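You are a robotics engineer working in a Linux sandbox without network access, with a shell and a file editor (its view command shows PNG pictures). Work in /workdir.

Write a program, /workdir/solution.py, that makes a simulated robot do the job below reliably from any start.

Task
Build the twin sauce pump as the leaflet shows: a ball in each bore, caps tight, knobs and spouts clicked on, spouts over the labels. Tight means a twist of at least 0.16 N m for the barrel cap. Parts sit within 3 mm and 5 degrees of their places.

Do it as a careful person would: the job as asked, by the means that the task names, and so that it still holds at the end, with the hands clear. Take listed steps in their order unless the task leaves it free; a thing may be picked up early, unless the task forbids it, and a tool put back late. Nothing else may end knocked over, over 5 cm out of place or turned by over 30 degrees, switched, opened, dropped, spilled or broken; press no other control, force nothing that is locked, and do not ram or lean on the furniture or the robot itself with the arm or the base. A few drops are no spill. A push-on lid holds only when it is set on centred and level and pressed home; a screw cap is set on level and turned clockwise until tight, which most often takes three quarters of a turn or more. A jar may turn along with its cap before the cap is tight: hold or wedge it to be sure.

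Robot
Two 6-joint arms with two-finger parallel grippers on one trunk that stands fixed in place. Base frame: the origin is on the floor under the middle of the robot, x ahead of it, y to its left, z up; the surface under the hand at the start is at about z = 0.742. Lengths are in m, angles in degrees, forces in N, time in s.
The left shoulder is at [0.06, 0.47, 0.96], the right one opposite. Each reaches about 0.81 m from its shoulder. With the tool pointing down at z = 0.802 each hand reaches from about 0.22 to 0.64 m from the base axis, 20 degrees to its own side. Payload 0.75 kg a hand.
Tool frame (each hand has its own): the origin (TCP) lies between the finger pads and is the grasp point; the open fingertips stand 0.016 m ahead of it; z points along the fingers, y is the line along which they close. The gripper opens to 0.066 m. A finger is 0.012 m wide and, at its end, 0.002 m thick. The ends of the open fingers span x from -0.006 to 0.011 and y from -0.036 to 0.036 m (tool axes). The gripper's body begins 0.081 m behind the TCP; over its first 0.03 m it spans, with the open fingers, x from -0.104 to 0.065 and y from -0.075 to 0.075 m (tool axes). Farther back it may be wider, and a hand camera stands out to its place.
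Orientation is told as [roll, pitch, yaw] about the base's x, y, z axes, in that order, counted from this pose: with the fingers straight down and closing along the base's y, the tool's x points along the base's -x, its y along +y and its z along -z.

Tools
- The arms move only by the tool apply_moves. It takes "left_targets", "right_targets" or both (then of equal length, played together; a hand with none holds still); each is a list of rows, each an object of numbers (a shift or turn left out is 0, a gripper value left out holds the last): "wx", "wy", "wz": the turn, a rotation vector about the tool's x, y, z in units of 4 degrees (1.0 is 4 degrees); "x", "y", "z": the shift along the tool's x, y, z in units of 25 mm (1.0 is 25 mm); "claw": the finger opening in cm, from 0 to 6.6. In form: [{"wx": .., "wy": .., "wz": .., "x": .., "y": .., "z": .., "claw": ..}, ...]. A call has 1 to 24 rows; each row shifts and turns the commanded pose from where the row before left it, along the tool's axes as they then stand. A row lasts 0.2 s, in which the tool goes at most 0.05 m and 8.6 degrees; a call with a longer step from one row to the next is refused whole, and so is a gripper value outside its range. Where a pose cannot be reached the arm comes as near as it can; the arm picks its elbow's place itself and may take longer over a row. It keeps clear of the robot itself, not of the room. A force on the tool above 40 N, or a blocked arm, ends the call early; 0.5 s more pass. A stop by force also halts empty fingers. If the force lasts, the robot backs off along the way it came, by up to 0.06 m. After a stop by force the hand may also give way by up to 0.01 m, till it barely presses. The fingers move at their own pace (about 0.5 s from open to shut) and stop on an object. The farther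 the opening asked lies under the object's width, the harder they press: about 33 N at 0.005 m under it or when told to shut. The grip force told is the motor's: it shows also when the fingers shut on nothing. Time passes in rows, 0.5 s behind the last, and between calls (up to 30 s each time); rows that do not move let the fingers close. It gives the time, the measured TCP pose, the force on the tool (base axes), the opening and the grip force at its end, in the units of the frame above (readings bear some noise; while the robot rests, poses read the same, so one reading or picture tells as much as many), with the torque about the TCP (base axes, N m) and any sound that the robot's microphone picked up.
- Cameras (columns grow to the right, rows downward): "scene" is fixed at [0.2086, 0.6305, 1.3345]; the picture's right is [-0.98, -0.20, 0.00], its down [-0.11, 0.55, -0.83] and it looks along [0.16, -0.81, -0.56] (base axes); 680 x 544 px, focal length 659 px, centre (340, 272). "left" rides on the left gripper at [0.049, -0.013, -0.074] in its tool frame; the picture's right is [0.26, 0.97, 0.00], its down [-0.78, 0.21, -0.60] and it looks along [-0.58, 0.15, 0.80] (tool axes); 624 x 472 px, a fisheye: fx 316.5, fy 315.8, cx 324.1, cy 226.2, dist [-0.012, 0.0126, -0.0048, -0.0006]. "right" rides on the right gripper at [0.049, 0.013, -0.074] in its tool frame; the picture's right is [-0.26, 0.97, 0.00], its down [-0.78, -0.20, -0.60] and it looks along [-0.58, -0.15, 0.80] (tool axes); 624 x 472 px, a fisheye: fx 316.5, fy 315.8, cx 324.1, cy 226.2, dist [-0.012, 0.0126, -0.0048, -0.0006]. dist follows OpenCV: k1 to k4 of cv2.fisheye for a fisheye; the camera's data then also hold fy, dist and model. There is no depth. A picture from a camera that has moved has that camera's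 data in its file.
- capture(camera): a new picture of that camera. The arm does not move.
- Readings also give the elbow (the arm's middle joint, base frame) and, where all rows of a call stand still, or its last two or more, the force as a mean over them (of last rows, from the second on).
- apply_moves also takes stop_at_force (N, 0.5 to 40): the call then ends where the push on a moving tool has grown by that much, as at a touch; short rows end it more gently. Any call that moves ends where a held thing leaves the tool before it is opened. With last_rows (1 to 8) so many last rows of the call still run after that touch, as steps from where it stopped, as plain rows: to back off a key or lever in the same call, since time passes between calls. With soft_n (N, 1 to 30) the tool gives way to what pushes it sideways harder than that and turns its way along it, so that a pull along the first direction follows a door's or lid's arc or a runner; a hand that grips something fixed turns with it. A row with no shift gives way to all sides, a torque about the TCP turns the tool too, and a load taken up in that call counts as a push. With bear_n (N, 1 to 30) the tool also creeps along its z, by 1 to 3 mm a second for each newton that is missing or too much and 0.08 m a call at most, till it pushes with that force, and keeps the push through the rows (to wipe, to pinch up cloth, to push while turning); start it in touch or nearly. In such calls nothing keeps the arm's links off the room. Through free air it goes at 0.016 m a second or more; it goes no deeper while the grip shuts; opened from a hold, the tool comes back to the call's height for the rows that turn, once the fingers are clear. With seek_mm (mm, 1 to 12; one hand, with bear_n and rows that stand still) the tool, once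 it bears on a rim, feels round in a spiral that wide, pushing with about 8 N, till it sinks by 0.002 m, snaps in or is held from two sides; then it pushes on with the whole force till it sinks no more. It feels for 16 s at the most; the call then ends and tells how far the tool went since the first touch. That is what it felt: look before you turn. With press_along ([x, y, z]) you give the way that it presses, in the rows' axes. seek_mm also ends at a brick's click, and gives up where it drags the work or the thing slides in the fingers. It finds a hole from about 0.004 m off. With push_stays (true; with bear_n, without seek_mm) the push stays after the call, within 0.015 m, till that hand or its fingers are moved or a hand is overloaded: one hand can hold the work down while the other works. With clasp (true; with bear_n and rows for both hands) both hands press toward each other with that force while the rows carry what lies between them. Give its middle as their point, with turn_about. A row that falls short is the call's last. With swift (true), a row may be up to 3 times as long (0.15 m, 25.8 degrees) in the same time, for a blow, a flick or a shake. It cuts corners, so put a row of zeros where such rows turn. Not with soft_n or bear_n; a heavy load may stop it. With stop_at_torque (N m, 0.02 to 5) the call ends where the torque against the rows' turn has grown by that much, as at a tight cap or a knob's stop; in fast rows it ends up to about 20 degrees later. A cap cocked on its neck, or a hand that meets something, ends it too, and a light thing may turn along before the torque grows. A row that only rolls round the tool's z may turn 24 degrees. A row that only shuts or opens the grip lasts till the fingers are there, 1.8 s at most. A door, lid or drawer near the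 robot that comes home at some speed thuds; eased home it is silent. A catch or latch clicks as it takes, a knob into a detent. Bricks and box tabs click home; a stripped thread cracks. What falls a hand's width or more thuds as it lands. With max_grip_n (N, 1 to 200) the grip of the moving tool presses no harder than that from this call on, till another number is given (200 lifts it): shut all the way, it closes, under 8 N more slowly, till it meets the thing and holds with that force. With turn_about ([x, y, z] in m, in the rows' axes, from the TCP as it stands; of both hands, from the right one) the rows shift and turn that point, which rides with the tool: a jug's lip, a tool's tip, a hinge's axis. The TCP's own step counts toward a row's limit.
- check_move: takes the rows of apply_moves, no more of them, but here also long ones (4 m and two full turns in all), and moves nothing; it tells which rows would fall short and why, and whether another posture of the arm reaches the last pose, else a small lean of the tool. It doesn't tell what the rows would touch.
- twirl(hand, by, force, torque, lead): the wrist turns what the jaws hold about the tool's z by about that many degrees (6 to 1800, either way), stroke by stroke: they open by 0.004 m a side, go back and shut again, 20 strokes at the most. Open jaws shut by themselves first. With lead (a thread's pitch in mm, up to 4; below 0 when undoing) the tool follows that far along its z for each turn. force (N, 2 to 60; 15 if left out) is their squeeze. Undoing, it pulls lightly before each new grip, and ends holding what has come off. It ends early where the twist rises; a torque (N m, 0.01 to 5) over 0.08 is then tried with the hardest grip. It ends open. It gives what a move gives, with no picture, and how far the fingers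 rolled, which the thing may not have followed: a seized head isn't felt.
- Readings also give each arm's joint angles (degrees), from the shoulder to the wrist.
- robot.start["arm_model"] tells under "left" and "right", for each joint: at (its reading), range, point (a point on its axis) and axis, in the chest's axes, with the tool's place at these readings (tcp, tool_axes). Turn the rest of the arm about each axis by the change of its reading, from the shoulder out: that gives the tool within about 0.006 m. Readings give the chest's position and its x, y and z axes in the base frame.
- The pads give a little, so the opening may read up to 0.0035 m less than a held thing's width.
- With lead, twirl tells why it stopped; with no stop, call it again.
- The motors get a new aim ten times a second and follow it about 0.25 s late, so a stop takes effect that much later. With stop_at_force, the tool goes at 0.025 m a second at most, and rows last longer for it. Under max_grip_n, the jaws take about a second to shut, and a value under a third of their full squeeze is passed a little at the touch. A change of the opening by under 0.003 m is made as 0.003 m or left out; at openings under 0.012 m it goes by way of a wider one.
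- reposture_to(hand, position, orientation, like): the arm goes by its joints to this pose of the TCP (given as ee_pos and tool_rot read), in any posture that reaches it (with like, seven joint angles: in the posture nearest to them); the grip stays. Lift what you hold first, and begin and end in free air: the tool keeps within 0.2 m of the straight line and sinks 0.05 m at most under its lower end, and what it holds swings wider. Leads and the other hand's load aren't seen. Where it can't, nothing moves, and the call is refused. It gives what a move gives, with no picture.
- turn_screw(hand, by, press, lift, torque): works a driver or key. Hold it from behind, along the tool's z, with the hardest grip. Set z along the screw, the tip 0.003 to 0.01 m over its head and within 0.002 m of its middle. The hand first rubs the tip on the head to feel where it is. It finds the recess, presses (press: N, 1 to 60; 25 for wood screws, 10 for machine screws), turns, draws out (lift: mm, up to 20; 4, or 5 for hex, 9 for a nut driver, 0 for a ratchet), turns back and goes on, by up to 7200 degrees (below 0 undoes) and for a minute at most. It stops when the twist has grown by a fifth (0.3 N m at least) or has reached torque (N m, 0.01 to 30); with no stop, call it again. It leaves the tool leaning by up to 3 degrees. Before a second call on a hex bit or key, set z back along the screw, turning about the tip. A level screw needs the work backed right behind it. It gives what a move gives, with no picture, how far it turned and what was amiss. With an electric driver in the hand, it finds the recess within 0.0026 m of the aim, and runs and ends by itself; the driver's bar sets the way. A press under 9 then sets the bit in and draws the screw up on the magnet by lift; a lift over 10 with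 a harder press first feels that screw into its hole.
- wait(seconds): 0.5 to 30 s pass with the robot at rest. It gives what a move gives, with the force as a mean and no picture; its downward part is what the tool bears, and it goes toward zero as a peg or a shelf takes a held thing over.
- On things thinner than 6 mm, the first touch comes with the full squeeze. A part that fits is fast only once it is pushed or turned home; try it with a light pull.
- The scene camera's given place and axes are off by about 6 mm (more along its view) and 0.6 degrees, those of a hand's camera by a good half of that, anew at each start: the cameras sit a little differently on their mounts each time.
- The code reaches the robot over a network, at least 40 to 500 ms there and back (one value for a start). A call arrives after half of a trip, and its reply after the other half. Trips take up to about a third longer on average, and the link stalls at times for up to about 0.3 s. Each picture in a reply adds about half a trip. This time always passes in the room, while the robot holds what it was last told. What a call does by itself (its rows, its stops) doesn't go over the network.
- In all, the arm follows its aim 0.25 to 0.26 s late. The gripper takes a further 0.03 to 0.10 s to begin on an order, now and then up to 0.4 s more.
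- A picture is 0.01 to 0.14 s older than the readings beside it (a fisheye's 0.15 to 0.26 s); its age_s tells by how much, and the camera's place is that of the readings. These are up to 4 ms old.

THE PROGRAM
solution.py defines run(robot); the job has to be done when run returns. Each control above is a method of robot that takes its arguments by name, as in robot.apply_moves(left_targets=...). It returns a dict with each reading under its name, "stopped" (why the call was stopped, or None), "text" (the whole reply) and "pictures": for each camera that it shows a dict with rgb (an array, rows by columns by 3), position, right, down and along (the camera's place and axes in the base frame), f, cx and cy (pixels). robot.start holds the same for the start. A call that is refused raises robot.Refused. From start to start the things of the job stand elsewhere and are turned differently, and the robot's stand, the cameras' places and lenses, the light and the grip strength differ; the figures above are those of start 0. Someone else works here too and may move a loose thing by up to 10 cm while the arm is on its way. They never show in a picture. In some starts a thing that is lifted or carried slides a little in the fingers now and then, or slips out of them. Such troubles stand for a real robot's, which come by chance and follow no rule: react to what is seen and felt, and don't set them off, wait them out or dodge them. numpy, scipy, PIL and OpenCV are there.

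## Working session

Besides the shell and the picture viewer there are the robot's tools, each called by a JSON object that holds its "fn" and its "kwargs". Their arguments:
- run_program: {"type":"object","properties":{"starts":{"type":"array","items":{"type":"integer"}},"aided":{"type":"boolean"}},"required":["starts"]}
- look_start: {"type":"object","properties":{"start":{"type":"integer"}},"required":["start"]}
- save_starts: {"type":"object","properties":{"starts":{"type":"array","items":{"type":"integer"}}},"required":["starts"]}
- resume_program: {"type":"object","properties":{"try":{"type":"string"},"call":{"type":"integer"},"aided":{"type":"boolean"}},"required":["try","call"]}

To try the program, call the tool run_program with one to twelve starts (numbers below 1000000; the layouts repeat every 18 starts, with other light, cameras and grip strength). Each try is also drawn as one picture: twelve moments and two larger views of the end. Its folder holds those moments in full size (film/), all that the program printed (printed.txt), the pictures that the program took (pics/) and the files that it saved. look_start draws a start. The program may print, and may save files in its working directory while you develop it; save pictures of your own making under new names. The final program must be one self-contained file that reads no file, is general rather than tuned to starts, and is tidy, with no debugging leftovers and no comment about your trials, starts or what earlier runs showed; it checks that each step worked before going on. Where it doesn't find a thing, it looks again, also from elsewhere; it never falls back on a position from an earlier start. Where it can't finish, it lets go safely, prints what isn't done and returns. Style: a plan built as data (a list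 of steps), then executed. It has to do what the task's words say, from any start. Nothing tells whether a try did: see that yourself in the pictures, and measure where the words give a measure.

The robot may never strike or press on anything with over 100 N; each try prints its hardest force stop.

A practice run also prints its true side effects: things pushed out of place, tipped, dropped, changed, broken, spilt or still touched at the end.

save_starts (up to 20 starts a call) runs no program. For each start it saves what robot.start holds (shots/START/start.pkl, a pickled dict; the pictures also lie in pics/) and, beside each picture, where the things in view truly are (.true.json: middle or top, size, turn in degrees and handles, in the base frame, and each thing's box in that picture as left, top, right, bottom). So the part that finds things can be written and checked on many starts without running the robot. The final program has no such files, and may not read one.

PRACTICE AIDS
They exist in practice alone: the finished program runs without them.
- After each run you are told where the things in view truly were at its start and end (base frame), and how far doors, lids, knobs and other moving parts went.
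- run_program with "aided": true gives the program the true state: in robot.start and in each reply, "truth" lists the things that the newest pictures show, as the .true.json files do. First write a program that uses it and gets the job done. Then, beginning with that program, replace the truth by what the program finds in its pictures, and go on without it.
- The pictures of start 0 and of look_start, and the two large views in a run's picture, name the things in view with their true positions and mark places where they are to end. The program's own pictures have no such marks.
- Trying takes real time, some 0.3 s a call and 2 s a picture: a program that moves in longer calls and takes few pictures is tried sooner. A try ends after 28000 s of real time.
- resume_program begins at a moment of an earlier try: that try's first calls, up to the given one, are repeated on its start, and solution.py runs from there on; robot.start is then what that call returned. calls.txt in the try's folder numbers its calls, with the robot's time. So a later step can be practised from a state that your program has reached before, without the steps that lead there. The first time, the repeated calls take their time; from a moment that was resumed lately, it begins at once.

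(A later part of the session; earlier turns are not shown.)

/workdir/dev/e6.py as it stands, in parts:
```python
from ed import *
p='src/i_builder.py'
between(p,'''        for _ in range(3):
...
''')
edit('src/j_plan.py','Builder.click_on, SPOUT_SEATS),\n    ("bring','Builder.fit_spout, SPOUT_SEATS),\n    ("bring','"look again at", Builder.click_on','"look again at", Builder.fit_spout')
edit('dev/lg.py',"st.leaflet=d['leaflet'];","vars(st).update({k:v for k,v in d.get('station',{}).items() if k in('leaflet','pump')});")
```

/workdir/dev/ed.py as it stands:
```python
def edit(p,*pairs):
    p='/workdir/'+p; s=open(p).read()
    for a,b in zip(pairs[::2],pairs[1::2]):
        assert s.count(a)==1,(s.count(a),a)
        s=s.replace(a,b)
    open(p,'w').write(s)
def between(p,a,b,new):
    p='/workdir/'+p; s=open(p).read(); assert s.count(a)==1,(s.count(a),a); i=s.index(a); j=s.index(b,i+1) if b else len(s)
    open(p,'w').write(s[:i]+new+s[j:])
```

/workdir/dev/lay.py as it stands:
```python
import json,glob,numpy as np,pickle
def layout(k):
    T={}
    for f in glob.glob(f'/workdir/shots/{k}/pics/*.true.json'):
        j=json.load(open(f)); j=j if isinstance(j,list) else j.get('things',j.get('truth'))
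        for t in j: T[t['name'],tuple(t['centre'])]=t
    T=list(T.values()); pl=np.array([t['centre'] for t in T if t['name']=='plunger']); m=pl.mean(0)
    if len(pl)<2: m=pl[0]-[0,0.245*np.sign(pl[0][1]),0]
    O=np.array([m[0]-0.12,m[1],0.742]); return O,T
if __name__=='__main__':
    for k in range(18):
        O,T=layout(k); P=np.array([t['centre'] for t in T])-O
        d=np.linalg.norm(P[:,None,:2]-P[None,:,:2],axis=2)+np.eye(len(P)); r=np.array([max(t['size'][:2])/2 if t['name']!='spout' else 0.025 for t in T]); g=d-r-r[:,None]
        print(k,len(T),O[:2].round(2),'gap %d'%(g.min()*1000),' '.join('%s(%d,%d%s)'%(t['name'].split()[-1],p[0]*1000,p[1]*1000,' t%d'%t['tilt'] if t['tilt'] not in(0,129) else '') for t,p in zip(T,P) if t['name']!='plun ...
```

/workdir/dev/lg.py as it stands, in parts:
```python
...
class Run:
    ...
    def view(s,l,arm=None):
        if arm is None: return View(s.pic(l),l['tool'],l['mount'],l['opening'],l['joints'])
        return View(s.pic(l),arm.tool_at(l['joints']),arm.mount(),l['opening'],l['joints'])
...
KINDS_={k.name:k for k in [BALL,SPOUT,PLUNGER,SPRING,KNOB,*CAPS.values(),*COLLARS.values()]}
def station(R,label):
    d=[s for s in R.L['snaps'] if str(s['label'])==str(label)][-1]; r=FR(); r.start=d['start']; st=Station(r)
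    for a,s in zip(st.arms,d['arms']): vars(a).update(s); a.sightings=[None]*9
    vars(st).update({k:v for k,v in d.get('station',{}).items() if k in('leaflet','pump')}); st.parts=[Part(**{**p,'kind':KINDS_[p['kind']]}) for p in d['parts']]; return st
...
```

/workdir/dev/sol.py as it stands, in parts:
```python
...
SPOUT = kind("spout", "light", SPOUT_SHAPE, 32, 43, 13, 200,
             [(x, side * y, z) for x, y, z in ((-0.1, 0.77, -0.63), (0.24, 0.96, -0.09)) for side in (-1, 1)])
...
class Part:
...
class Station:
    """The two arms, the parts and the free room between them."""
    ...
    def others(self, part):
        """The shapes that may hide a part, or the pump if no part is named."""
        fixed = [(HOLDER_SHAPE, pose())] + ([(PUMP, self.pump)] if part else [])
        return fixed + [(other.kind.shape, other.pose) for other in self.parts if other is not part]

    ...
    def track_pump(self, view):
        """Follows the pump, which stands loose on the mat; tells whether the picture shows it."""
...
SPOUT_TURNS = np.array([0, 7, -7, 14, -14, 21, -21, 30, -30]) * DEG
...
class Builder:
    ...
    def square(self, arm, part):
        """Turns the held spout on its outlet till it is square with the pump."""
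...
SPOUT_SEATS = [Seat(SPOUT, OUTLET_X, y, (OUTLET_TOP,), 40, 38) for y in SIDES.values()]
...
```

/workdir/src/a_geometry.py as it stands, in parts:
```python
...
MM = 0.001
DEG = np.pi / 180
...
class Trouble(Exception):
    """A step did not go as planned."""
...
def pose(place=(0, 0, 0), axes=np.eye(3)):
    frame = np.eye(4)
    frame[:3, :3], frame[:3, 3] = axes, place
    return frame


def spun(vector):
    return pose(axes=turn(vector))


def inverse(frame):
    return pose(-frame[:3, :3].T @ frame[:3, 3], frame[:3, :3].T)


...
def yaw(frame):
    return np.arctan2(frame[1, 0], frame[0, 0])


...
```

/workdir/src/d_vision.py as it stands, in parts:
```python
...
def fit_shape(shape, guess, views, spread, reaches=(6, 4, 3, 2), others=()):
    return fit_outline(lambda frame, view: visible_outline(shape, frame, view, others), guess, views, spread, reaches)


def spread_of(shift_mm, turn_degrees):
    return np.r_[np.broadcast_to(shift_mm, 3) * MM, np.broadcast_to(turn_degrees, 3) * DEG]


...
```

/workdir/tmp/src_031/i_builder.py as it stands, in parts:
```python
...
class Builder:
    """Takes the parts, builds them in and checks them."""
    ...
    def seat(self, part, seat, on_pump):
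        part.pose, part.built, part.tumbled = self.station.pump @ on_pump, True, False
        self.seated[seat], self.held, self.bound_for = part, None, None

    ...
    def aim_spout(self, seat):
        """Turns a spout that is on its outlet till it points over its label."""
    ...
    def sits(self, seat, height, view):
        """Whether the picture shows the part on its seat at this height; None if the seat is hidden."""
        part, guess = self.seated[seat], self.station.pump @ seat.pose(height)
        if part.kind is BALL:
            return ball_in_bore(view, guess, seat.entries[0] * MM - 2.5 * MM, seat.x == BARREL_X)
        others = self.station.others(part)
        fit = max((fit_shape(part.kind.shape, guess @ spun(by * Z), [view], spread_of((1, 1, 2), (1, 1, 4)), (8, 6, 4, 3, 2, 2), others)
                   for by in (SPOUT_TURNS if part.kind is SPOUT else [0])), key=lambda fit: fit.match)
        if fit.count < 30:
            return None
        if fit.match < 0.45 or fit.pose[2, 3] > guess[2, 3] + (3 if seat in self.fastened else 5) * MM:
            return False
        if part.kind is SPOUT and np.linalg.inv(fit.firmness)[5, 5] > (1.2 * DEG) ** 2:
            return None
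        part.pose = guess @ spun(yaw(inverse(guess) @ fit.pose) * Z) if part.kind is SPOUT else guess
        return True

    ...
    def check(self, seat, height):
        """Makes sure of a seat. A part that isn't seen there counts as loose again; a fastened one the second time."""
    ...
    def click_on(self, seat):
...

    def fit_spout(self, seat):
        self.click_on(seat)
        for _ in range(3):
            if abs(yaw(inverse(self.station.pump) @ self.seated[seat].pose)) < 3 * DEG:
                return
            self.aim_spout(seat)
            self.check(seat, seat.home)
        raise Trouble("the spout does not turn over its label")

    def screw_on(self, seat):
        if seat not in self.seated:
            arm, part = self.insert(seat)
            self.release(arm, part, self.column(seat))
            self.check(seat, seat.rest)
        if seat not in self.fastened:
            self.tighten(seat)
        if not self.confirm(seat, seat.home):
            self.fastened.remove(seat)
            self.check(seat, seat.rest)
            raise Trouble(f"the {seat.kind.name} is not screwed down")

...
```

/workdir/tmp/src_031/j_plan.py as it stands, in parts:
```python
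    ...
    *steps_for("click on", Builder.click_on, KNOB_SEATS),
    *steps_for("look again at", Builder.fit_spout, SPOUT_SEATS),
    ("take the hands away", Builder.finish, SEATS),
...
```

```bash
cd /workdir/dev && cat > t62.py <<'EOF'
# spout yaw accuracy in check views
from lg import *
import sys
E={}
for n in sys.argv[1:]:
    R=Run(n+'/'); O,_=lay.layout(int(n.split('start')[1])%18)
    for l in R.looks:
        k=l['stack'][0]
        if l['tag']=='cal' or l['held'] is not None or not l['truth']: continue
        if not(k in(5,6) and l['tag'] in('confirm','peer','check','inspect') or k>=17 and l['tag'] in('confirm','peer','check')): continue
        v=R.view(l); st=Station.__new__(Station); st.pump=l['pump']; st.parts=[Part(KINDS_[a],p.copy(),built=q) for a,p,q in l['parts']]; st.track_pump(v)
        for part in [p for p in st.parts if p.built and p.kind is SPOUT]:
            T=[t for t in l['truth'] if t['name']=='spout' and np.linalg.norm(np.array(t['centre'])-O-part.middle)<0.02]
            if not T: continue
            true=T[0].get('turn',T[0].get('yaw'))+90; s=SPOUT_SEATS[int(part.pose[1,3]<0)]; g=st.pump@s.pose(s.home); oth=st.others(part)
            F=lambda g,sp,re=(8,6,4,3,2,2): fit_shape(SPOUT.shape,g,[v],spread_of((1,1,2),(1,1,sp)),re,oth)
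            f=max((F(g@spun(by*Z),4) for by in SPOUT_TURNS),key=lambda f:f.match)
            if f.count<30: continue
            sd=np.linalg.inv(f.firmness)[5,5]**.5/DEG
            g2=g@spun(yaw(inverse(g)@f.pose)*Z)
            f2=fit_shape(SPOUT.shape,g2,[v],spread_of((0.5,0.5,1),(0.1,0.1,6)),(4,3,2,2),oth)
            f3=max((fit_shape(SPOUT.shape,g@spun(by*Z),[v],spread_of((0.6,0.6,1.5),(0.1,0.1,5)),(5,4,3,2,2),oth) for by in np.arange(-12,13,3)*DEG),key=lambda f:f.match)
            e=[yaw(x.pose)/DEG-true for x in(f,f2,f3)]
            print(n,l['shot'],k,l['tag'],'own' if k in(5,18) and s.y>0 or k in(6,19) and s.y<0 else '-','d%.0f'%(np.linalg.norm(v.eye-part.middle)/MM),'m%.2f n%d sd%.1f true %d'%(f.match,f.count,sd,true),np.array(e))
            if sd<1.2 and f.match>0.45: E.setdefault(0,[]).append(e)
print(np.sqrt(np.mean(np.square(E[0]),0)),np.abs(E[0]).max(0),np.mean(E[0],0))
EOF
python3 t62.py 031_start4 031_start13 031_start14 030_start0 030_start2 030_start10 030_start5 030_start7 030_start11 030_start17 | awk '{print}' | cut -c1-110 | tail -75
```

```text
030_start11 597 17 peer - d334 m0.90 n116 sd0.8 true -4 [2.2 2.7 2.4]
030_start11 597 17 peer - d294 m0.65 n115 sd0.7 true -3 [0.2 0.5 0.5]
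030_start11 598 17 peer - d436 m0.71 n48 sd4.0 true -4 [ 21.9  21.9 -11.1]
030_start11 598 17 peer - d370 m0.79 n120 sd1.0 true -3 [0.7 0.6 0.1]
030_start11 599 17 peer - d320 m0.77 n84 sd1.2 true -3 [4.4 3.7 4. ]
030_start11 602 17 peer - d286 m0.60 n115 sd0.7 true -4 [-0.7 -0.8 -0.8]
030_start11 602 17 peer - d334 m0.82 n120 sd1.0 true -3 [-1.4 -3.7 -1.5]
030_start11 603 17 peer - d371 m0.63 n122 sd1.1 true -4 [-2.6 -3.9 -2.4]
030_start11 603 17 peer - d442 m0.87 n119 sd2.1 true -3 [ 3.9 -4.3 -2.8]
030_start11 604 17 peer - d328 m0.81 n94 sd1.4 true -4 [-5.7 -3.  -0.8]
030_start11 609 17 peer - d270 m0.90 n58 sd4.0 true -3 [0.1 0.1 0.1]
030_start11 611 17 peer - d260 m0.81 n93 sd1.4 true -4 [0.5 5.5 6.8]
030_start11 611 17 peer - d190 m0.84 n124 sd0.8 true -3 [1.2 1.  1.1]
030_start11 614 17 peer - d270 m0.94 n69 sd4.0 true -3 [  0.1   0.1 -11.9]
030_start11 616 17 peer - d260 m0.89 n70 sd1.4 true -4 [5.6 6.1 6. ]
030_start11 616 17 peer - d191 m0.76 n123 sd0.7 true -3 [1.  1.  1.1]
030_start11 619 17 peer - d271 m0.86 n72 sd4.0 true -3 [30.1 30.1  9.1]
030_start11 621 17 peer - d260 m0.91 n67 sd1.5 true -4 [7.1 6.4 6.3]
030_start11 621 17 peer - d190 m0.76 n123 sd0.7 true -3 [1.2 0.8 0.7]
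030_start11 624 17 peer - d271 m0.93 n72 sd4.0 true -3 [0.1 0.1 0.1]
030_start11 626 17 peer - d259 m0.96 n67 sd1.5 true -4 [7.4 6.9 6.6]
030_start11 626 17 peer - d190 m0.76 n124 sd0.8 true -3 [1.6 0.8 0.7]
030_start11 627 17 peer - d334 m0.87 n116 sd0.8 true -4 [2.  2.1 1.9]
030_start11 627 17 peer - d294 m0.62 n117 sd0.7 true -3 [0.6 0.3 0.5]
030_start11 628 17 peer - d435 m0.60 n50 sd4.0 true -4 [ 21.9  21.9 -11.1]
030_start11 628 17 peer - d369 m0.80 n122 sd1.2 true -3 [6.3 6.2 6.2]
030_start11 629 17 peer - d320 m0.89 n87 sd1.2 true -3 [-1.1  2.1  0.4]
030_start11 632 17 peer - d286 m0.62 n114 sd0.7 true -4 [-0.5 -0.6 -0.6]
030_start11 632 17 peer - d333 m0.77 n119 sd1.0 true -3 [-1.8 -2.1 -1.6]
030_start11 633 17 peer - d370 m0.61 n122 sd1.1 true -4 [-1.9 -3.7 -1.3]
030_start11 633 17 peer - d442 m0.88 n119 sd2.1 true -3 [ 3.3 -3.8  1. ]
030_start11 634 17 peer - d327 m0.86 n92 sd1.4 true -4 [-3.  -2.4 -3. ]
030_start11 640 17 peer - d269 m0.95 n39 sd4.0 true -3 [21.1 21.1  6.1]
030_start11 642 17 peer - d260 m0.85 n114 sd1.9 true -4 [1.8 6.7 2.3]
030_start11 642 17 peer - d187 m0.84 n122 sd0.8 true -3 [0.8 0.7 0.5]
030_start11 643 17 peer - d333 m0.93 n116 sd0.8 true -4 [2.2 2.  1.8]
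030_start11 643 17 peer - d294 m0.61 n117 sd0.7 true -3 [0.5 0.7 0.8]
030_start11 644 17 peer - d435 m0.62 n48 sd4.0 true -4 [30.9 30.9  9.9]
030_start11 644 17 peer - d368 m0.75 n122 sd1.6 true -3 [8.6 8.8 8.8]
030_start11 645 17 peer - d320 m0.84 n86 sd1.2 true -3 [-0.7  1.5  0.2]
030_start11 648 17 peer - d286 m0.57 n117 sd0.8 true -4 [-1.6 -1.4 -1.6]
030_start11 648 17 peer - d334 m0.80 n121 sd1.2 true -3 [-5.4 -4.7 -4.6]
030_start11 649 17 peer - d370 m0.65 n123 sd1.4 true -4 [-6.7 -6.9 -1.5]
030_start11 649 17 peer - d442 m0.79 n119 sd2.2 true -3 [ 3.5 -3.6  2.5]
030_start11 650 17 peer - d327 m0.84 n91 sd1.3 true -4 [-0.3 -1.8 -0.1]
030_start11 655 17 peer - d273 m0.91 n68 sd4.0 true -3 [0.1 0.1 0.1]
030_start11 657 17 peer - d261 m0.95 n65 sd1.5 true -4 [7.5 7.1 6.9]
030_start11 657 17 peer - d191 m0.86 n123 sd0.7 true -3 [0.4 0.7 0.8]
030_start11 658 17 peer - d333 m0.88 n116 sd0.9 true -4 [2.7 2.6 2.4]
030_start11 658 17 peer - d294 m0.61 n117 sd0.7 true -3 [0.6 0.6 0.8]
030_start11 659 17 peer - d436 m0.70 n47 sd4.0 true -4 [ 1.  1. 10.]
030_start11 659 17 peer - d369 m0.80 n122 sd1.3 true -3 [7.6 7.6 7.2]
030_start11 660 17 peer - d319 m0.76 n85 sd1.2 true -3 [-0.4  2.   0.6]
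030_start11 663 17 peer - d285 m0.63 n115 sd0.8 true -4 [-1.4 -1.  -4.9]
030_start11 663 17 peer - d333 m0.72 n120 sd1.2 true -3 [-2.6 -3.4 -2.1]
030_start11 664 17 peer - d372 m0.62 n122 sd1.1 true -4 [-1.6 -4.5 -0.7]
030_start11 664 17 peer - d443 m0.76 n117 sd2.5 true -3 [ 7.3 -0.6  4.5]
030_start11 665 17 peer - d326 m0.78 n89 sd1.4 true -4 [-2.1 -2.4 -2.5]
030_start11 670 17 peer - d271 m0.88 n65 sd4.0 true -3 [ 0.1  0.1 -5.9]
030_start11 672 17 peer - d260 m0.82 n89 sd1.5 true -4 [5.5 6.1 7.3]
030_start11 672 17 peer - d190 m0.75 n124 sd0.8 true -3 [2.1 1.5 1.7]
030_start11 673 17 peer - d334 m0.90 n116 sd0.9 true -4 [2.6 2.3 1.8]
030_start11 673 17 peer - d295 m0.61 n117 sd0.7 true -3 [0.5 0.5 0.4]
030_start11 674 17 peer - d435 m0.62 n50 sd4.0 true -4 [ 8.  8. -8.]
030_start11 674 17 peer - d368 m0.75 n122 sd1.6 true -3 [7.8 7.7 7.4]
030_start11 675 17 peer - d321 m0.89 n83 sd1.2 true -3 [-0.6  2.   0.7]
030_start11 678 17 peer - d286 m0.66 n115 sd0.7 true -4 [-0.6 -0.8 -0.8]
030_start11 678 17 peer - d334 m0.78 n120 sd1.0 true -3 [-1.7 -3.6 -2.5]
030_start11 679 17 peer - d371 m0.64 n122 sd1.1 true -4 [-1.9 -3.5 -1.6]
030_start11 679 17 peer - d443 m0.92 n118 sd2.4 true -3 [-0.5 -4.3  4.1]
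030_start11 680 17 peer - d326 m0.78 n93 sd1.5 true -4 [-3.4 -2.5 -2.3]
030_start17 51 5 check own d139 m0.83 n120 sd0.3 true 0 [-0.1 -0.1 -0.1]
030_start17 58 6 check - d175 m0.90 n70 sd0.8 true 0 [-1.3 -1.2 -1. ]
030_start17 58 6 check own d130 m0.74 n119 sd0.3 true 0 [-0.2 -0.3 -0.3]
[3.8 3.9 1.9] [34.2 35.   7.6] [-0.5 -0.6 -0.1]
```

```bash
cd /workdir/dev && sed -i "s/            print(n,l\['shot'\].*/            if f.match>0.45 and l['shot']<135: ALL.append((sd,np.linalg.norm(v.eye-part.middle),f.count,*e,n,l['shot']))/; s/^E={}/E={}; ALL=[]/; s/^        k=l\['stack'\]\[0\]$/        k=l['stack'][0]\n        if l['shot']>135: break/" t62.py && cat >> t62.py <<'EOF'
A=np.array([a[:6] for a in ALL])
for lo,hi in((0,.4),(.4,.6),(.6,.8),(.8,1),(1,1.2),(1.2,9)):
    m=(A[:,0]>=lo)&(A[:,0]<hi)
    if m.any(): print(lo,hi,m.sum(),'dist %.0f'%(A[m,1].mean()/MM),'rms',np.sqrt((A[m,3:]**2).mean(0)),'max',np.abs(A[m,3:]).max(0))
for a in ALL:
    if a[0]<0.8 and abs(a[3])>2: print(a[6:],np.array(a[:6])*[1,1e3,1,1,1,1])
EOF
python3 t62.py 031_start4 031_start13 031_start14 030_start0 030_start2 030_start10 030_start5 030_start7 030_start11 030_start17 030_start6 030_start3| tail -30
```

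```text
[1.3 1.4 1.6] [4.7 4.4 9.2] [-0.7 -0.7 -0.6]
0 0.4 23 dist 136 rms [0.3 0.3 0.3] max [0.6 0.7 0.7]
0.4 0.6 9 dist 181 rms [1.1 1.  1. ] max [2.7 2.6 2.6]
0.6 0.8 16 dist 205 rms [1.2 1.2 1.3] max [3.6 3.4 3.7]
0.8 1 15 dist 267 rms [1.9 1.9 1.7] max [4.7 3.3 3.8]
1 1.2 9 dist 247 rms [2.  2.4 3.3] max [4.2 4.4 9.2]
1.2 9 17 dist 305 rms [11.9 12.   3.7] max [30.6 30.6  8.6]
('030_start3', 59) [  0.6 153.6 118.   -2.7  -2.6  -2.6]
('030_start3', 116) [  0.7 192.7 120.   -3.6  -3.4  -3.7]
```

```bash
cd /workdir/dev && cat > e8.py <<'EOF'
from ed import *
p='src/i_builder.py'
between(p,'    def fit_spout(self, seat):','    def screw_on','''    def fit_spout(self, seat, tolerances=(2, 3, 4)):
        self.click_on(seat)
        for tolerance in tolerances:
            if abs(yaw(inverse(self.station.pump) @ self.seated[seat].pose)) < tolerance * DEG:
                return
            self.aim_spout(seat)
            self.check(seat, seat.home)
        raise Trouble("the spout does not turn over its label")

    def review_spout(self, seat):
        self.fit_spout(seat, (4, 4, 4))

''')
edit(p,'(1.2 * DEG) ** 2','(0.85 * DEG) ** 2')
edit('src/j_plan.py','"look again at", Builder.fit_spout','"look again at", Builder.review_spout')
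EOF
python3 e8.py && cd .. && python3 build.py hook.py && cd dev && timeout 200 python3 t42.py 3 | cut -c1-100
```

```text
3 True pump [0.35, 0.01] calls 646 rows 3147 pics 74 t17 Rball(110,-289) c3.9 l11/0 e98/54 k3; Rspou
```

{"fn": "run_program", "kwargs": {"starts": [1,5,6,7,8,9,12,15,16,17], "aided": true}}

```text
start 1: the program ran to its end; ended at 1519 s after 935 calls; force stops 0; side effects: none; picture: runs/032_start1/film.png
truly, at the start (base frame, m): valve ball middle [0.433, 0.308, 0.749], turned 163.0 degrees; valve ball middle [0.495, 0.086, 0.749], turned -60.0 degrees; plunger middle [0.52, 0.255, 0.815], turned 90.0 degrees; return spring middle [0.381, 0.155, 0.76], turned -91.0 degrees; portion collar middle [0.62, 0.273, 0.748], turned -95.0 degrees; valve ball middle [0.495, -0.036, 0.749], turned 85.0 degrees; valve ball middle [0.404, -0.232, 0.749], turned -165.0 degrees; plunger middle [0.52, -0.235, 0.815], turned 90.0 degrees; return spring middle [0.558, -0.059, 0.76], turned 27.0 degrees; portion collar middle [0.426, -0.176, 0.748], turned 151.0 degrees; barrel cap middle [0.337, 0.221, 0.75], turned 5.0 degrees; plunger knob middle [0.258, 0.115, 0.754], turned 116.0 degrees; spout middle [0.289, -0.048, 0.754], turned 28.0 degrees; barrel cap middle [0.611, -0.283, 0.75], turned 138.0 degrees; plunger knob middle [0.314, -0.144, 0.754], turned 180.0 degrees; spout middle [0.257, -0.217, 0.754], turned 180.0 degrees
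truly, at the end (base frame, m): plunger middle [0.417, 0.064, 0.833], turned 62.0 degrees; return spring middle [0.416, 0.063, 0.851], turned -102.0 degrees; portion collar middle [0.417, 0.064, 0.875], turned 7.0 degrees; plunger middle [0.421, -0.036, 0.833], turned 59.0 degrees; return spring middle [0.421, -0.035, 0.851], turned 28.0 degrees; portion collar middle [0.421, -0.036, 0.875], turned 170.0 degrees; barrel cap middle [0.417, 0.063, 0.825], turned 7.0 degrees; plunger knob middle [0.417, 0.064, 0.897], turned -17.0 degrees; spout middle [0.356, 0.061, 0.802], turned -87.0 degrees; barrel cap middle [0.421, -0.036, 0.825], turned -176.0 degrees; plunger knob middle [0.421, -0.036, 0.897], turned -177.0 degrees; spout middle [0.36, -0.039, 0.802], turned -88.0 degrees; juice beaker middle [0.285, -0.438, 0.778], turned 90.0 degrees; juice beaker middle [0.285, -0.358, 0.778], turned 90.0 degrees; juice beaker middle [0.365, -0.438, 0.778], turned 90.0 degrees; juice beaker middle [0.365, -0.358, 0.778], turned 90.0 degrees
The pump is built.
calls 935 pics 110 t 1519 cpu 83 real 1838

start 5: the program ran to its end; ended at 2070 s after 1120 calls; force stops 0; side effects: none; picture: runs/032_start5/film.png
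truly, at the start (base frame, m): valve ball middle [0.668, 0.284, 0.749], turned 135.0 degrees; valve ball middle [0.342, 0.221, 0.749], turned 5.0 degrees; plunger middle [0.62, 0.305, 0.815], turned 90.0 degrees; return spring middle [0.413, 0.178, 0.76], turned -53.0 degrees; portion collar middle [0.61, 0.063, 0.748], turned 45.0 degrees; valve ball middle [0.533, 0.223, 0.749], turned 157.0 degrees; valve ball middle [0.328, -0.046, 0.749], turned -49.0 degrees; plunger middle [0.62, -0.185, 0.815], turned 90.0 degrees; return spring middle [0.368, -0.251, 0.759], turned 170.0 degrees; portion collar middle [0.469, -0.164, 0.748], turned -108.0 degrees; barrel cap middle [0.647, 0.142, 0.75], turned -178.0 degrees; plunger knob middle [0.4, -0.047, 0.754], turned -22.0 degrees; spout middle [0.317, 0.088, 0.753], turned 175.0 degrees; barrel cap middle [0.338, -0.101, 0.75], turned -2.0 degrees; plunger knob middle [0.385, 0.081, 0.754], turned 174.0 degrees; spout middle [0.486, 0.287, 0.754], turned -1.0 degrees
truly, at the end (base frame, m): plunger middle [0.542, 0.113, 0.833], turned 61.0 degrees; return spring middle [0.542, 0.114, 0.851], turned -23.0 degrees; portion collar middle [0.542, 0.114, 0.875], turned 77.0 degrees; plunger middle [0.54, 0.014, 0.833], turned 105.0 degrees; return spring middle [0.541, 0.014, 0.851], turned 164.0 degrees; portion collar middle [0.592, 0.04, 0.748], turned -149.0 degrees; barrel cap middle [0.542, 0.114, 0.825], turned 166.0 degrees; plunger knob middle [0.401, -0.046, 0.754], turned -21.0 degrees; spout middle [0.479, 0.015, 0.802], turned -91.0 degrees; barrel cap middle [0.54, 0.014, 0.825], turned 34.0 degrees; plunger knob middle [0.542, 0.113, 0.897], turned -173.0 degrees; spout middle [0.481, 0.115, 0.802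], turned -91.0 degrees; juice beaker middle [0.385, -0.388, 0.778], turned 90.0 degrees; juice beaker middle [0.385, -0.308, 0.778], turned 90.0 degrees; juice beaker middle [0.465, -0.388, 0.778], turned 90.0 degrees; juice beaker middle [0.465, -0.308, 0.778], turned 90.0 degrees
Trouble with 'screw on the red cap at x = 25, y = 50 mm': the fingers do not get down beside the red cap
   at step 10 call 608 shot 78 ('screw_on', 'tighten', 'grasp', 'lower')
   HEARD 1046 snap, thud ['click_on', 'press', 'bear']
Trouble with 'click on the knob at x = 25, y = -50 mm': the yellow collar is not seen on its rod
   at step 17 call 1068 shot 120 ('click_on', 'insert', 'hover', 'measure')
Trouble with 'click on the knob at x = 25, y = -50 mm': the yellow collar is not seen in its place
   at step 17 call 1091 shot 125 ('click_on', 'insert', 'set_on', 'check', 'confirm', 'peer')
Trouble with 'click on the knob at x = 25, y = -50 mm': no hand gets at the yellow collar
   at step 17 call 1107 shot 131 ('click_on', 'insert', 'set_on', 'insert', 'fetch', 'carry_out', 'take', 'seek', 'peer')
Trouble with 'click on the knob at x = 25, y = -50 mm': no hand gets at the yellow collar
   at step 17 call 1110 shot 132 ('recover', 'review_pump', 'peer')
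Trouble with 'click on the knob at x = 25, y = -50 mm': no hand gets at the yellow collar
   at step 17 call 1113 shot 133 ('recover', 'review_pump', 'peer')
Trouble with 'click on the knob at x = 25, y = -50 mm': no hand gets at the yellow collar
   at step 17 call 1116 shot 134 ('recover', 'review_pump', 'peer')
Not done: click on the knob at x = 25, y = -50 mm; look again at the spout at x = -21, y = 50 mm; look again at the spout at x = -21, y = -50 mm
calls 1120 pics 135 t 2070 cpu 110 real 2504

start 6: the program ran to its end; ended at 1820 s after 1034 calls; force stops 0; side effects: none; picture: runs/032_start6/film.png
truly, at the start (base frame, m): valve ball middle [0.482, 0.356, 0.749], turned 96.0 degrees; valve ball middle [0.436, 0.286, 0.749], turned -123.0 degrees; plunger middle [0.57, 0.305, 0.815], turned 90.0 degrees; return spring middle [0.405, 0.216, 0.76], turned -1.0 degrees; portion collar middle [0.358, 0.218, 0.748], turned 86.0 degrees; valve ball middle [0.584, -0.055, 0.749], turned 29.0 degrees; valve ball middle [0.398, -0.124, 0.749], turned 152.0 degrees; plunger middle [0.57, -0.185, 0.815], turned 90.0 degrees; return spring middle [0.512, 0.191, 0.76], turned 165.0 degrees; portion collar middle [0.453, -0.129, 0.748], turned -108.0 degrees; barrel cap middle [0.337, -0.042, 0.75], turned -47.0 degrees; plunger knob middle [0.548, 0.126, 0.754], turned -65.0 degrees; spout middle [0.311, 0.122, 0.754], turned -32.0 degrees; barrel cap middle [0.553, 0.026, 0.75], turned -174.0 degrees; plunger knob middle [0.373, -0.238, 0.754], turned 176.0 degrees; spout middle [0.325, -0.138, 0.754], turned -158.0 degrees
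truly, at the end (base frame, m): plunger middle [0.473, 0.112, 0.833], turned 61.0 degrees; return spring middle [0.472, 0.113, 0.851], turned -10.0 degrees; portion collar middle [0.474, 0.112, 0.875], turned 88.0 degrees; plunger middle [0.476, 0.012, 0.833], turned 106.0 degrees; return spring middle [0.476, 0.011, 0.851], turned 170.0 degrees; portion collar middle [0.476, 0.012, 0.875], turned -135.0 degrees; barrel cap middle [0.473, 0.112, 0.825], turned 1.0 degrees; plunger knob middle [0.473, 0.112, 0.897], turned 76.0 degrees; spout middle [0.412, 0.11, 0.802], turned -89.0 degrees; barrel cap middle [0.476, 0.012, 0.825], turned -63.0 degrees; plunger knob middle [0.476, 0.012, 0.897], turned -49.0 degrees; spout middle [0.415, 0.01, 0.802], turned -89.0 degrees; juice beaker middle [0.335, -0.388, 0.778], turned 90.0 degrees; juice beaker middle [0.335, -0.308, 0.778], turned 90.0 degrees; juice beaker middle [0.415, -0.388, 0.778], turned 90.0 degrees; juice beaker middle [0.415, -0.308, 0.778], turned 90.0 degrees
Trouble with 'screw on the yellow cap at x = 25, y = -50 mm': something is in the left hand's way
   at step 11 call 611 shot 77 ('screw_on', 'insert', 'slide_on', 'approach', 'lower')
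The pump is built.
calls 1034 pics 120 t 1820 cpu 104 real 2248

start 7: the program ran to its end; ended at 1772 s after 1051 calls; force stops 0; side effects: none; picture: runs/032_start7/film.png
truly, at the start (base frame, m): valve ball middle [0.399, 0.032, 0.749], turned -77.0 degrees; valve ball middle [0.585, -0.029, 0.749], turned 1.0 degrees; plunger middle [0.57, 0.155, 0.815], turned 90.0 degrees; return spring middle [0.51, 0.049, 0.76], turned -25.0 degrees; portion collar middle [0.423, 0.19, 0.748], turned -5.0 degrees; valve ball middle [0.617, -0.075, 0.749], turned -162.0 degrees; valve ball middle [0.32, -0.301, 0.749], turned 137.0 degrees; plunger middle [0.57, -0.335, 0.815], turned 90.0 degrees; return spring middle [0.403, -0.231, 0.76], turned 117.0 degrees; portion collar middle [0.287, -0.111, 0.748], turned 96.0 degrees; barrel cap middle [0.332, 0.067, 0.75], turned -175.0 degrees; plunger knob middle [0.341, -0.163, 0.754], turned -124.0 degrees; spout middle [0.263, 0.026, 0.752], turned -6.0 degrees; barrel cap middle [0.685, -0.384, 0.75], turned -122.0 degrees; plunger knob middle [0.449, -0.298, 0.754], turned -140.0 degrees; spout middle [0.557, -0.144, 0.754], turned 104.0 degrees
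truly, at the end (base frame, m): plunger middle [0.469, -0.042, 0.833], turned 75.0 degrees; return spring middle [0.47, -0.043, 0.851], turned -38.0 degrees; portion collar middle [0.469, -0.042, 0.875], turned 84.0 degrees; plunger middle [0.471, -0.142, 0.833], turned 106.0 degrees; return spring middle [0.47, -0.143, 0.851], turned 136.0 degrees; portion collar middle [0.471, -0.142, 0.875], turned 67.0 degrees; barrel cap middle [0.469, -0.043, 0.825], turned 173.0 degrees; plunger knob middle [0.469, -0.042, 0.897], turned 11.0 degrees; spout middle [0.408, -0.044, 0.802], turned -89.0 degrees; barrel cap middle [0.471, -0.143, 0.825], turned -90.0 degrees; plunger knob middle [0.471, -0.142, 0.897], turned -124.0 degrees; spout middle [0.41, -0.144, 0.802], turned -89.0 degrees; juice beaker middle [0.335, -0.458, 0.778], turned 90.0 degrees; juice beaker middle [0.335, -0.538, 0.778], turned 90.0 degrees; juice beaker middle [0.415, -0.458, 0.778], turned 90.0 degrees; juice beaker middle [0.415, -0.538, 0.778], turned 90.0 degrees
Trouble with 'screw on the yellow cap at x = 25, y = -50 mm': something is in the right hand's way
   at step 11 call 661 shot 84 ('screw_on', 'insert', 'fetch', 'carry_out', 'take', 'grasp', 'approach', 'lower')
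The pump is built.
calls 1051 pics 131 t 1772 cpu 119 real 2106

start 8: the program ran to its end; ended at 1929 s after 1095 calls; force stops 1, the hardest at 40 N; side effects: none; picture: runs/032_start8/film.png
truly, at the start (base frame, m): valve ball middle [0.25, 0.15, 0.747], turned -84.0 degrees; valve ball middle [0.518, 0.36, 0.749], turned -112.0 degrees; plunger middle [0.57, 0.355, 0.815], turned 90.0 degrees; return spring middle [0.559, 0.134, 0.76], turned -65.0 degrees; portion collar middle [0.369, 0.267, 0.748], turned -19.0 degrees; valve ball middle [0.546, 0.086, 0.749], turned -112.0 degrees; valve ball middle [0.39, -0.168, 0.749], turned -18.0 degrees; plunger middle [0.57, -0.135, 0.815], turned 90.0 degrees; return spring middle [0.607, 0.164, 0.76], turned 36.0 degrees; portion collar middle [0.448, -0.062, 0.748], turned 147.0 degrees; barrel cap middle [0.394, 0.336, 0.75], turned 109.0 degrees; plunger knob middle [0.283, 0.388, 0.754], turned -110.0 degrees; spout middle [0.32, 0.178, 0.754], turned -176.0 degrees; barrel cap middle [0.371, -0.047, 0.75], turned -30.0 degrees; plunger knob middle [0.335, -0.144, 0.754], turned -79.0 degrees; spout middle [0.513, -0.102, 0.754], turned -161.0 degrees
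truly, at the end (base frame, m): plunger middle [0.471, 0.165, 0.833], turned 75.0 degrees; return spring middle [0.471, 0.065, 0.851], turned -42.0 degrees; portion collar middle [0.471, 0.164, 0.875], turned -19.0 degrees; plunger middle [0.471, 0.065, 0.833], turned 98.0 degrees; return spring middle [0.471, 0.164, 0.851], turned 39.0 degrees; portion collar middle [0.471, 0.065, 0.875], turned 167.0 degrees; barrel cap middle [0.471, 0.165, 0.825], turned 94.0 degrees; plunger knob middle [0.471, 0.165, 0.897], turned -125.0 degrees; spout middle [0.41, 0.164, 0.802], turned -90.0 degrees; barrel cap middle [0.471, 0.065, 0.825], turned -16.0 degrees; plunger knob middle [0.472, 0.064, 0.899], turned -60.0 degrees; spout middle [0.41, 0.064, 0.802], turned -90.0 degrees; juice beaker middle [0.335, -0.338, 0.778], turned 90.0 degrees; juice beaker middle [0.415, -0.338, 0.778], turned 90.0 degrees; juice beaker middle [0.335, -0.258, 0.778], turned 90.0 degrees; juice beaker middle [0.415, -0.258, 0.778], turned 90.0 degrees
Trouble with 'click on the knob at x = 25, y = -50 mm': the knob does not click
   at step 17 call 968 shot 110 ('click_on', 'check', 'confirm')
Trouble with 'click on the knob at x = 25, y = -50 mm': the knob does not click
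   at step 17 call 993 shot 113 ('click_on', 'check', 'confirm')
Trouble with 'click on the knob at x = 25, y = -50 mm': the knob does not click
   at step 17 call 1018 shot 116 ('click_on', 'check', 'confirm')
Trouble with 'click on the knob at x = 25, y = -50 mm': the knob does not click
   at step 17 call 1043 shot 119 ('click_on', 'check', 'confirm')
Trouble with 'click on the knob at x = 25, y = -50 mm': the knob does not click
   at step 17 call 1068 shot 122 ('click_on', 'check', 'confirm')
Trouble with 'click on the knob at x = 25, y = -50 mm': the left arm was stopped: stopped in row 5 (left hand): the force on the tool passed its limit at 40 N (the readings are from after the stop); the commanded pose is now the measured one
   at step 17 call 1089 shot 124 ('click_on', 'press_on_top', 'press', 'bear')
Not done: click on the knob at x = 25, y = -50 mm; look again at the spout at x = -21, y = 50 mm; look again at the spout at x = -21, y = -50 mm
calls 1095 pics 125 t 1928 cpu 82 real 2500

start 9: the program ran to its end; ended at 1558 s after 910 calls; force stops 0; side effects: none; picture: runs/032_start9/film.png
truly, at the start (base frame, m): valve ball middle [0.268, 0.403, 0.749], turned -36.0 degrees; valve ball middle [0.407, 0.308, 0.749], turned 68.0 degrees; plunger middle [0.52, 0.355, 0.815], turned 90.0 degrees; return spring middle [0.44, 0.397, 0.76], turned -36.0 degrees; portion collar middle [0.361, 0.322, 0.748], turned -176.0 degrees; valve ball middle [0.235, 0.06, 0.749], turned -125.0 degrees; valve ball middle [0.27, 0.058, 0.749], turned 75.0 degrees; plunger middle [0.52, -0.135, 0.815], turned 90.0 degrees; return spring middle [0.555, 0.023, 0.76], turned -122.0 degrees; portion collar middle [0.264, 0.109, 0.748], turned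 -21.0 degrees; barrel cap middle [0.52, 0.162, 0.75], turned -118.0 degrees; plunger knob middle [0.386, -0.035, 0.754], turned -28.0 degrees; spout middle [0.284, 0.334, 0.754], turned -105.0 degrees; barrel cap middle [0.29, 0.23, 0.75], turned -92.0 degrees; plunger knob middle [0.317, -0.115, 0.754], turned -68.0 degrees; spout middle [0.276, -0.017, 0.754], turned 89.0 degrees
truly, at the end (base frame, m): plunger middle [0.422, 0.161, 0.833], turned 61.0 degrees; return spring middle [0.423, 0.161, 0.851], turned -66.0 degrees; portion collar middle [0.423, 0.161, 0.875], turned 170.0 degrees; plunger middle [0.425, 0.061, 0.833], turned 115.0 degrees; return spring middle [0.424, 0.062, 0.851], turned -115.0 degrees; portion collar middle [0.425, 0.061, 0.875], turned 112.0 degrees; barrel cap middle [0.423, 0.161, 0.825], turned -117.0 degrees; plunger knob middle [0.422, 0.161, 0.897], turned 2.0 degrees; spout middle [0.362, 0.16, 0.802], turned -89.0 degrees; barrel cap middle [0.424, 0.061, 0.825], turned -90.0 degrees; plunger knob middle [0.425, 0.061, 0.897], turned -53.0 degrees; spout middle [0.363, 0.06, 0.802], turned -88.0 degrees; juice beaker middle [0.285, -0.338, 0.778], turned 90.0 degrees; juice beaker middle [0.365, -0.338, 0.778], turned 90.0 degrees; juice beaker middle [0.285, -0.258, 0.778], turned 90.0 degrees; beaker basket middle [0.395, -0.51, 0.772], turned -90.0 degrees
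The pump is built.
calls 910 pics 110 t 1558 cpu 84 real 1942

start 12: the program ran to its end; ended at 1885 s after 1013 calls; force stops 0; side effects: none; picture: runs/032_start12/film.png
truly, at the start (base frame, m): valve ball middle [0.525, -0.014, 0.749], turned -156.0 degrees; valve ball middle [0.321, 0.15, 0.749], turned -17.0 degrees; plunger middle [0.57, 0.355, 0.815], turned 90.0 degrees; return spring middle [0.439, -0.018, 0.76], turned -93.0 degrees; portion collar middle [0.44, 0.29, 0.748], turned -160.0 degrees; valve ball middle [0.291, -0.017, 0.749], turned 19.0 degrees; valve ball middle [0.252, -0.001, 0.747], turned 138.0 degrees; plunger middle [0.57, -0.135, 0.815], turned 90.0 degrees; return spring middle [0.482, -0.141, 0.76], turned -27.0 degrees; portion collar middle [0.534, -0.191, 0.748], turned -62.0 degrees; barrel cap middle [0.305, 0.065, 0.75], turned 111.0 degrees; plunger knob middle [0.368, 0.343, 0.754], turned 176.0 degrees; spout middle [0.343, 0.278, 0.754], turned 118.0 degrees; barrel cap middle [0.338, -0.136, 0.75], turned 77.0 degrees; plunger knob middle [0.472, -0.194, 0.754], turned -154.0 degrees; spout middle [0.367, -0.045, 0.754], turned -64.0 degrees
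truly, at the end (base frame, m): plunger middle [0.474, 0.16, 0.833], turned 75.0 degrees; return spring middle [0.473, 0.16, 0.851], turned -105.0 degrees; portion collar middle [0.474, 0.16, 0.875], turned -161.0 degrees; plunger middle [0.474, 0.061, 0.833], turned 103.0 degrees; return spring middle [0.473, 0.06, 0.851], turned 57.0 degrees; portion collar middle [0.474, 0.061, 0.875], turned 29.0 degrees; barrel cap middle [0.474, 0.161, 0.825], turned 140.0 degrees; plunger knob middle [0.474, 0.16, 0.897], turned 162.0 degrees; spout middle [0.413, 0.161, 0.802], turned -90.0 degrees; barrel cap middle [0.474, 0.061, 0.825], turned 77.0 degrees; plunger knob middle [0.474, 0.061, 0.897], turned -46.0 degrees; spout middle [0.413, 0.061, 0.802], turned -90.0 degrees; juice beaker middle [0.335, -0.338, 0.778], turned 90.0 degrees; juice beaker middle [0.415, -0.338, 0.778], turned 90.0 degrees; juice beaker middle [0.335, -0.258, 0.778], turned 90.0 degrees; juice beaker middle [0.415, -0.258, 0.778], turned 90.0 degrees
The pump is built.
calls 1013 pics 124 t 1884 cpu 90 real 2271

start 15: the program ran to its end; ended at 1594 s after 999 calls; force stops 0; side effects: none; picture: runs/032_start15/film.png
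truly, at the start (base frame, m): valve ball middle [0.34, 0.101, 0.749], turned 35.0 degrees; valve ball middle [0.364, 0.293, 0.749], turned 50.0 degrees; plunger middle [0.57, 0.355, 0.815], turned 90.0 degrees; return spring middle [0.381, 0.226, 0.76], turned -168.0 degrees; portion collar middle [0.445, 0.298, 0.748], turned -29.0 degrees; valve ball middle [0.308, 0.009, 0.749], turned 166.0 degrees; valve ball middle [0.316, -0.037, 0.749], turned -6.0 degrees; plunger middle [0.57, -0.135, 0.815], turned 90.0 degrees; return spring middle [0.27, 0.032, 0.76], turned -33.0 degrees; portion collar middle [0.403, -0.201, 0.748], turned 50.0 degrees; barrel cap middle [0.481, -0.044, 0.75], turned -27.0 degrees; plunger knob middle [0.431, 0.391, 0.754], turned 170.0 degrees; spout middle [0.573, 0.196, 0.754], turned 64.0 degrees; barrel cap middle [0.28, 0.104, 0.75], turned 169.0 degrees; plunger knob middle [0.354, 0.154, 0.754], turned 11.0 degrees; spout middle [0.286, 0.214, 0.754], turned -103.0 degrees
truly, at the end (base frame, m): plunger middle [0.473, 0.162, 0.833], turned 75.0 degrees; return spring middle [0.474, 0.161, 0.851], turned -138.0 degrees; portion collar middle [0.473, 0.162, 0.875], turned -41.0 degrees; plunger middle [0.473, 0.062, 0.833], turned 105.0 degrees; return spring middle [0.473, 0.061, 0.851], turned 27.0 degrees; portion collar middle [0.472, 0.062, 0.875], turned -159.0 degrees; barrel cap middle [0.473, 0.162, 0.825], turned -12.0 degrees; plunger knob middle [0.473, 0.162, 0.897], turned 155.0 degrees; spout middle [0.412, 0.062, 0.802], turned -90.0 degrees; barrel cap middle [0.472, 0.062, 0.825], turned 170.0 degrees; plunger knob middle [0.473, 0.062, 0.897], turned -60.0 degrees; spout middle [0.412, 0.162, 0.802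], turned -90.0 degrees; juice beaker middle [0.335, -0.338, 0.778], turned 90.0 degrees; juice beaker middle [0.415, -0.338, 0.778], turned 90.0 degrees; juice beaker middle [0.335, -0.258, 0.778], turned 90.0 degrees; juice beaker middle [0.415, -0.258, 0.778], turned 90.0 degrees
Trouble with 'put on the red collar at x = 25, y = 50 mm': the jaws miss the red collar
   at step 14 call 838 shot 99 ('set_on', 'insert', 'fetch', 'carry_out', 'take', 'grasp', 'shut', 'jaws')
The pump is built.
calls 999 pics 125 t 1594 cpu 97 real 2037

start 16: the program ran to its end; ended at 507 s after 259 calls; force stops 0; side effects: none; picture: runs/032_start16/film.png
truly, at the start (base frame, m): valve ball middle [0.312, 0.206, 0.749], turned 10.0 degrees; valve ball middle [0.516, -0.086, 0.749], turned -26.0 degrees; plunger middle [0.52, 0.255, 0.815], turned 90.0 degrees; return spring middle [0.311, 0.271, 0.76], turned 23.0 degrees; portion collar middle [0.261, 0.284, 0.748], turned 18.0 degrees; valve ball middle [0.452, -0.157, 0.749], turned 11.0 degrees; valve ball middle [0.499, 0.098, 0.749], turned -71.0 degrees; plunger middle [0.52, -0.235, 0.815], turned 90.0 degrees; return spring middle [0.255, -0.274, 0.76], turned -83.0 degrees; portion collar middle [0.378, -0.126, 0.748], turned -119.0 degrees; barrel cap middle [0.292, -0.026, 0.75], turned -109.0 degrees; plunger knob middle [0.307, 0.093, 0.754], turned 99.0 degrees; spout middle [0.231, 0.047, 0.753], turned 154.0 degrees; barrel cap middle [0.321, -0.191, 0.75], turned -16.0 degrees; plunger knob middle [0.412, -0.246, 0.754], turned 39.0 degrees; spout middle [0.247, -0.133, 0.754], turned -45.0 degrees
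truly, at the end (base frame, m): valve ball middle [0.38, 0.06, 0.776], turned -43.0 degrees; plunger middle [0.52, 0.255, 0.815], turned 90.0 degrees; return spring middle [0.311, 0.271, 0.76], turned 23.0 degrees; portion collar middle [0.261, 0.284, 0.748], turned 18.0 degrees; plunger middle [0.52, -0.235, 0.815], turned 90.0 degrees; return spring middle [0.255, -0.274, 0.76], turned -83.0 degrees; portion collar middle [0.378, -0.126, 0.748], turned -119.0 degrees; barrel cap middle [0.292, -0.026, 0.75], turned -109.0 degrees; plunger knob middle [0.307, 0.093, 0.754], turned 99.0 degrees; spout middle [0.231, 0.047, 0.753], turned 154.0 degrees; barrel cap middle [0.321, -0.191, 0.75], turned -16.0 degrees; plunger knob middle [0.412, -0.246, 0.754], turned 39.0 degrees; spout middle [0.247, -0.133, 0.754], turned -45.0 degrees; juice beaker middle [0.285, -0.438, 0.778], turned 90.0 degrees; juice beaker middle [0.285, -0.358, 0.778], turned 90.0 degrees; juice beaker middle [0.365, -0.438, 0.778], turned 90.0 degrees
Trouble with 'put in the ball at x = -21, y = 50 mm': the ball is not seen in its place
   at step 2 call 133 shot 42 ('set_on', 'check', 'seek', 'peer')
Trouble with 'put in the ball at x = 25, y = -50 mm': a ball is not to be found
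   at step 3 call 197 shot 61 ('set_on', 'insert', 'fetch', 'carry_out', 'take', 'seek', 'peer')
Trouble with 'put in the ball at x = -21, y = -50 mm': no hand gets at the ball
   at step 4 call 240 shot 69 ('set_on', 'insert', 'fetch', 'seek', 'peer')
Trouble with 'put in the ball at x = -21, y = -50 mm': no hand gets at the ball
   at step 4 call 243 shot 70 ('recover', 'review_pump', 'peer')
Trouble with 'put in the ball at x = -21, y = -50 mm': no hand gets at the ball
   at step 4 call 246 shot 71 ('recover', 'review_pump', 'peer')
Trouble with 'put in the ball at x = -21, y = -50 mm': no hand gets at the ball
   at step 4 call 249 shot 72 ('recover', 'review_pump', 'peer')
Trouble with 'put in the ball at x = -21, y = -50 mm': no hand gets at the ball
   at step 4 call 252 shot 73 ('recover', 'review_pump', 'peer')
Trouble with 'put in the ball at x = -21, y = -50 mm': no hand gets at the ball
   at step 4 call 255 shot 74 ('recover', 'review_pump', 'peer')
Not done: put in the ball at x = -21, y = -50 mm; click on the spout at x = -21, y = 50 mm; click on the spout at x = -21, y = -50 mm; bring forward the parts behind the pump; put in the plunger at x = 25, y = 50 mm; put in the plunger at x = 25, y = -50 mm; screw on the red cap at x = 25, y = 50 mm; screw on the yellow cap at x = 25, y = -50 mm; put on the spring at x = 25, y = 50 mm; put on the spring at x = 25, y = -50 mm; put on the red collar at x = 25, y = 50 mm; put on the yellow collar at x = 25, y = -50 mm; click on the knob at x = 25, y = 50 mm; click on the knob at x = 25, y = -50 mm; look again at the spout at x = -21, y = 50 mm; look again at the spout at x = -21, y = -50 mm
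calls 259 pics 75 t 507 cpu 89 real 586

start 17: the program ran to its end; ended at 934 s after 584 calls; force stops 0; side effects: none; picture: runs/032_start17/film.png
truly, at the start (base frame, m): valve ball middle [0.499, 0.278, 0.749], turned -179.0 degrees; valve ball middle [0.492, 0.184, 0.749], turned 140.0 degrees; plunger middle [0.57, 0.255, 0.815], turned 90.0 degrees; return spring middle [0.577, -0.013, 0.76], turned -45.0 degrees; portion collar middle [0.461, 0.228, 0.748], turned -111.0 degrees; valve ball middle [0.531, -0.04, 0.749], turned 174.0 degrees; valve ball middle [0.427, -0.114, 0.749], turned -102.0 degrees; plunger middle [0.57, -0.235, 0.815], turned 90.0 degrees; return spring middle [0.449, -0.146, 0.76], turned 137.0 degrees; portion collar middle [0.343, -0.269, 0.748], turned -99.0 degrees; barrel cap middle [0.566, 0.061, 0.75], turned -160.0 degrees; plunger knob middle [0.392, 0.177, 0.754], turned -108.0 degrees; spout middle [0.302, 0.081, 0.754], turned -153.0 degrees; barrel cap middle [0.357, -0.13, 0.75], turned -4.0 degrees; plunger knob middle [0.501, -0.207, 0.754], turned 30.0 degrees; spout middle [0.307, -0.024, 0.754], turned -139.0 degrees
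truly, at the end (base frame, m): plunger middle [0.57, 0.255, 0.815], turned 90.0 degrees; return spring middle [0.577, -0.013, 0.76], turned -45.0 degrees; portion collar middle [0.461, 0.228, 0.748], turned -111.0 degrees; plunger middle [0.57, -0.235, 0.815], turned 90.0 degrees; return spring middle [0.449, -0.146, 0.76], turned 137.0 degrees; portion collar middle [0.343, -0.269, 0.748], turned -99.0 degrees; barrel cap middle [0.566, 0.061, 0.75], turned -160.0 degrees; plunger knob middle [0.392, 0.177, 0.754], turned -108.0 degrees; spout middle [0.41, 0.06, 0.802], turned -96.0 degrees; barrel cap middle [0.357, -0.13, 0.75], turned -4.0 degrees; plunger knob middle [0.501, -0.207, 0.754], turned 30.0 degrees; spout middle [0.307, -0.024, 0.754], turned -139.0 degrees; juice beaker middle [0.335, -0.438, 0.778], turned 90.0 degrees; juice beaker middle [0.335, -0.358, 0.778], turned 90.0 degrees; juice beaker middle [0.415, -0.438, 0.778], turned 90.0 degrees; juice beaker middle [0.415, -0.358, 0.778], turned 90.0 degrees
Trouble with 'click on the spout at x = -21, y = 50 mm': the spout does not click
   at step 5 call 273 shot 50 ('fit_spout', 'click_on', 'check', 'confirm')
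Trouble with 'click on the spout at x = -21, y = 50 mm': the spout does not click
   at step 5 call 296 shot 53 ('fit_spout', 'click_on', 'check', 'confirm')
Trouble with 'click on the spout at x = -21, y = 50 mm': the spout does not click
   at step 5 call 320 shot 56 ('fit_spout', 'click_on', 'check', 'confirm')
Trouble with 'click on the spout at x = -21, y = 50 mm': the spout does not turn over its label
   at step 5 call 419 shot 74 ('fit_spout', 'check', 'confirm')
Trouble with 'click on the spout at x = -21, y = 50 mm': the spout does not turn over its label
   at step 5 call 499 shot 91 ('fit_spout', 'check', 'confirm')
Trouble with 'click on the spout at x = -21, y = 50 mm': the spout does not turn over its label
   at step 5 call 579 shot 108 ('fit_spout', 'check', 'confirm')
Not done: click on the spout at x = -21, y = 50 mm; click on the spout at x = -21, y = -50 mm; bring forward the parts behind the pump; put in the plunger at x = 25, y = 50 mm; put in the plunger at x = 25, y = -50 mm; screw on the red cap at x = 25, y = 50 mm; screw on the yellow cap at x = 25, y = -50 mm; put on the spring at x = 25, y = 50 mm; put on the spring at x = 25, y = -50 mm; put on the red collar at x = 25, y = 50 mm; put on the yellow collar at x = 25, y = -50 mm; click on the knob at x = 25, y = 50 mm; click on the knob at x = 25, y = -50 mm; look again at the spout at x = -21, y = 50 mm; look again at the spout at x = -21, y = -50 mm
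calls 584 pics 109 t 934 cpu 88 real 1049
```

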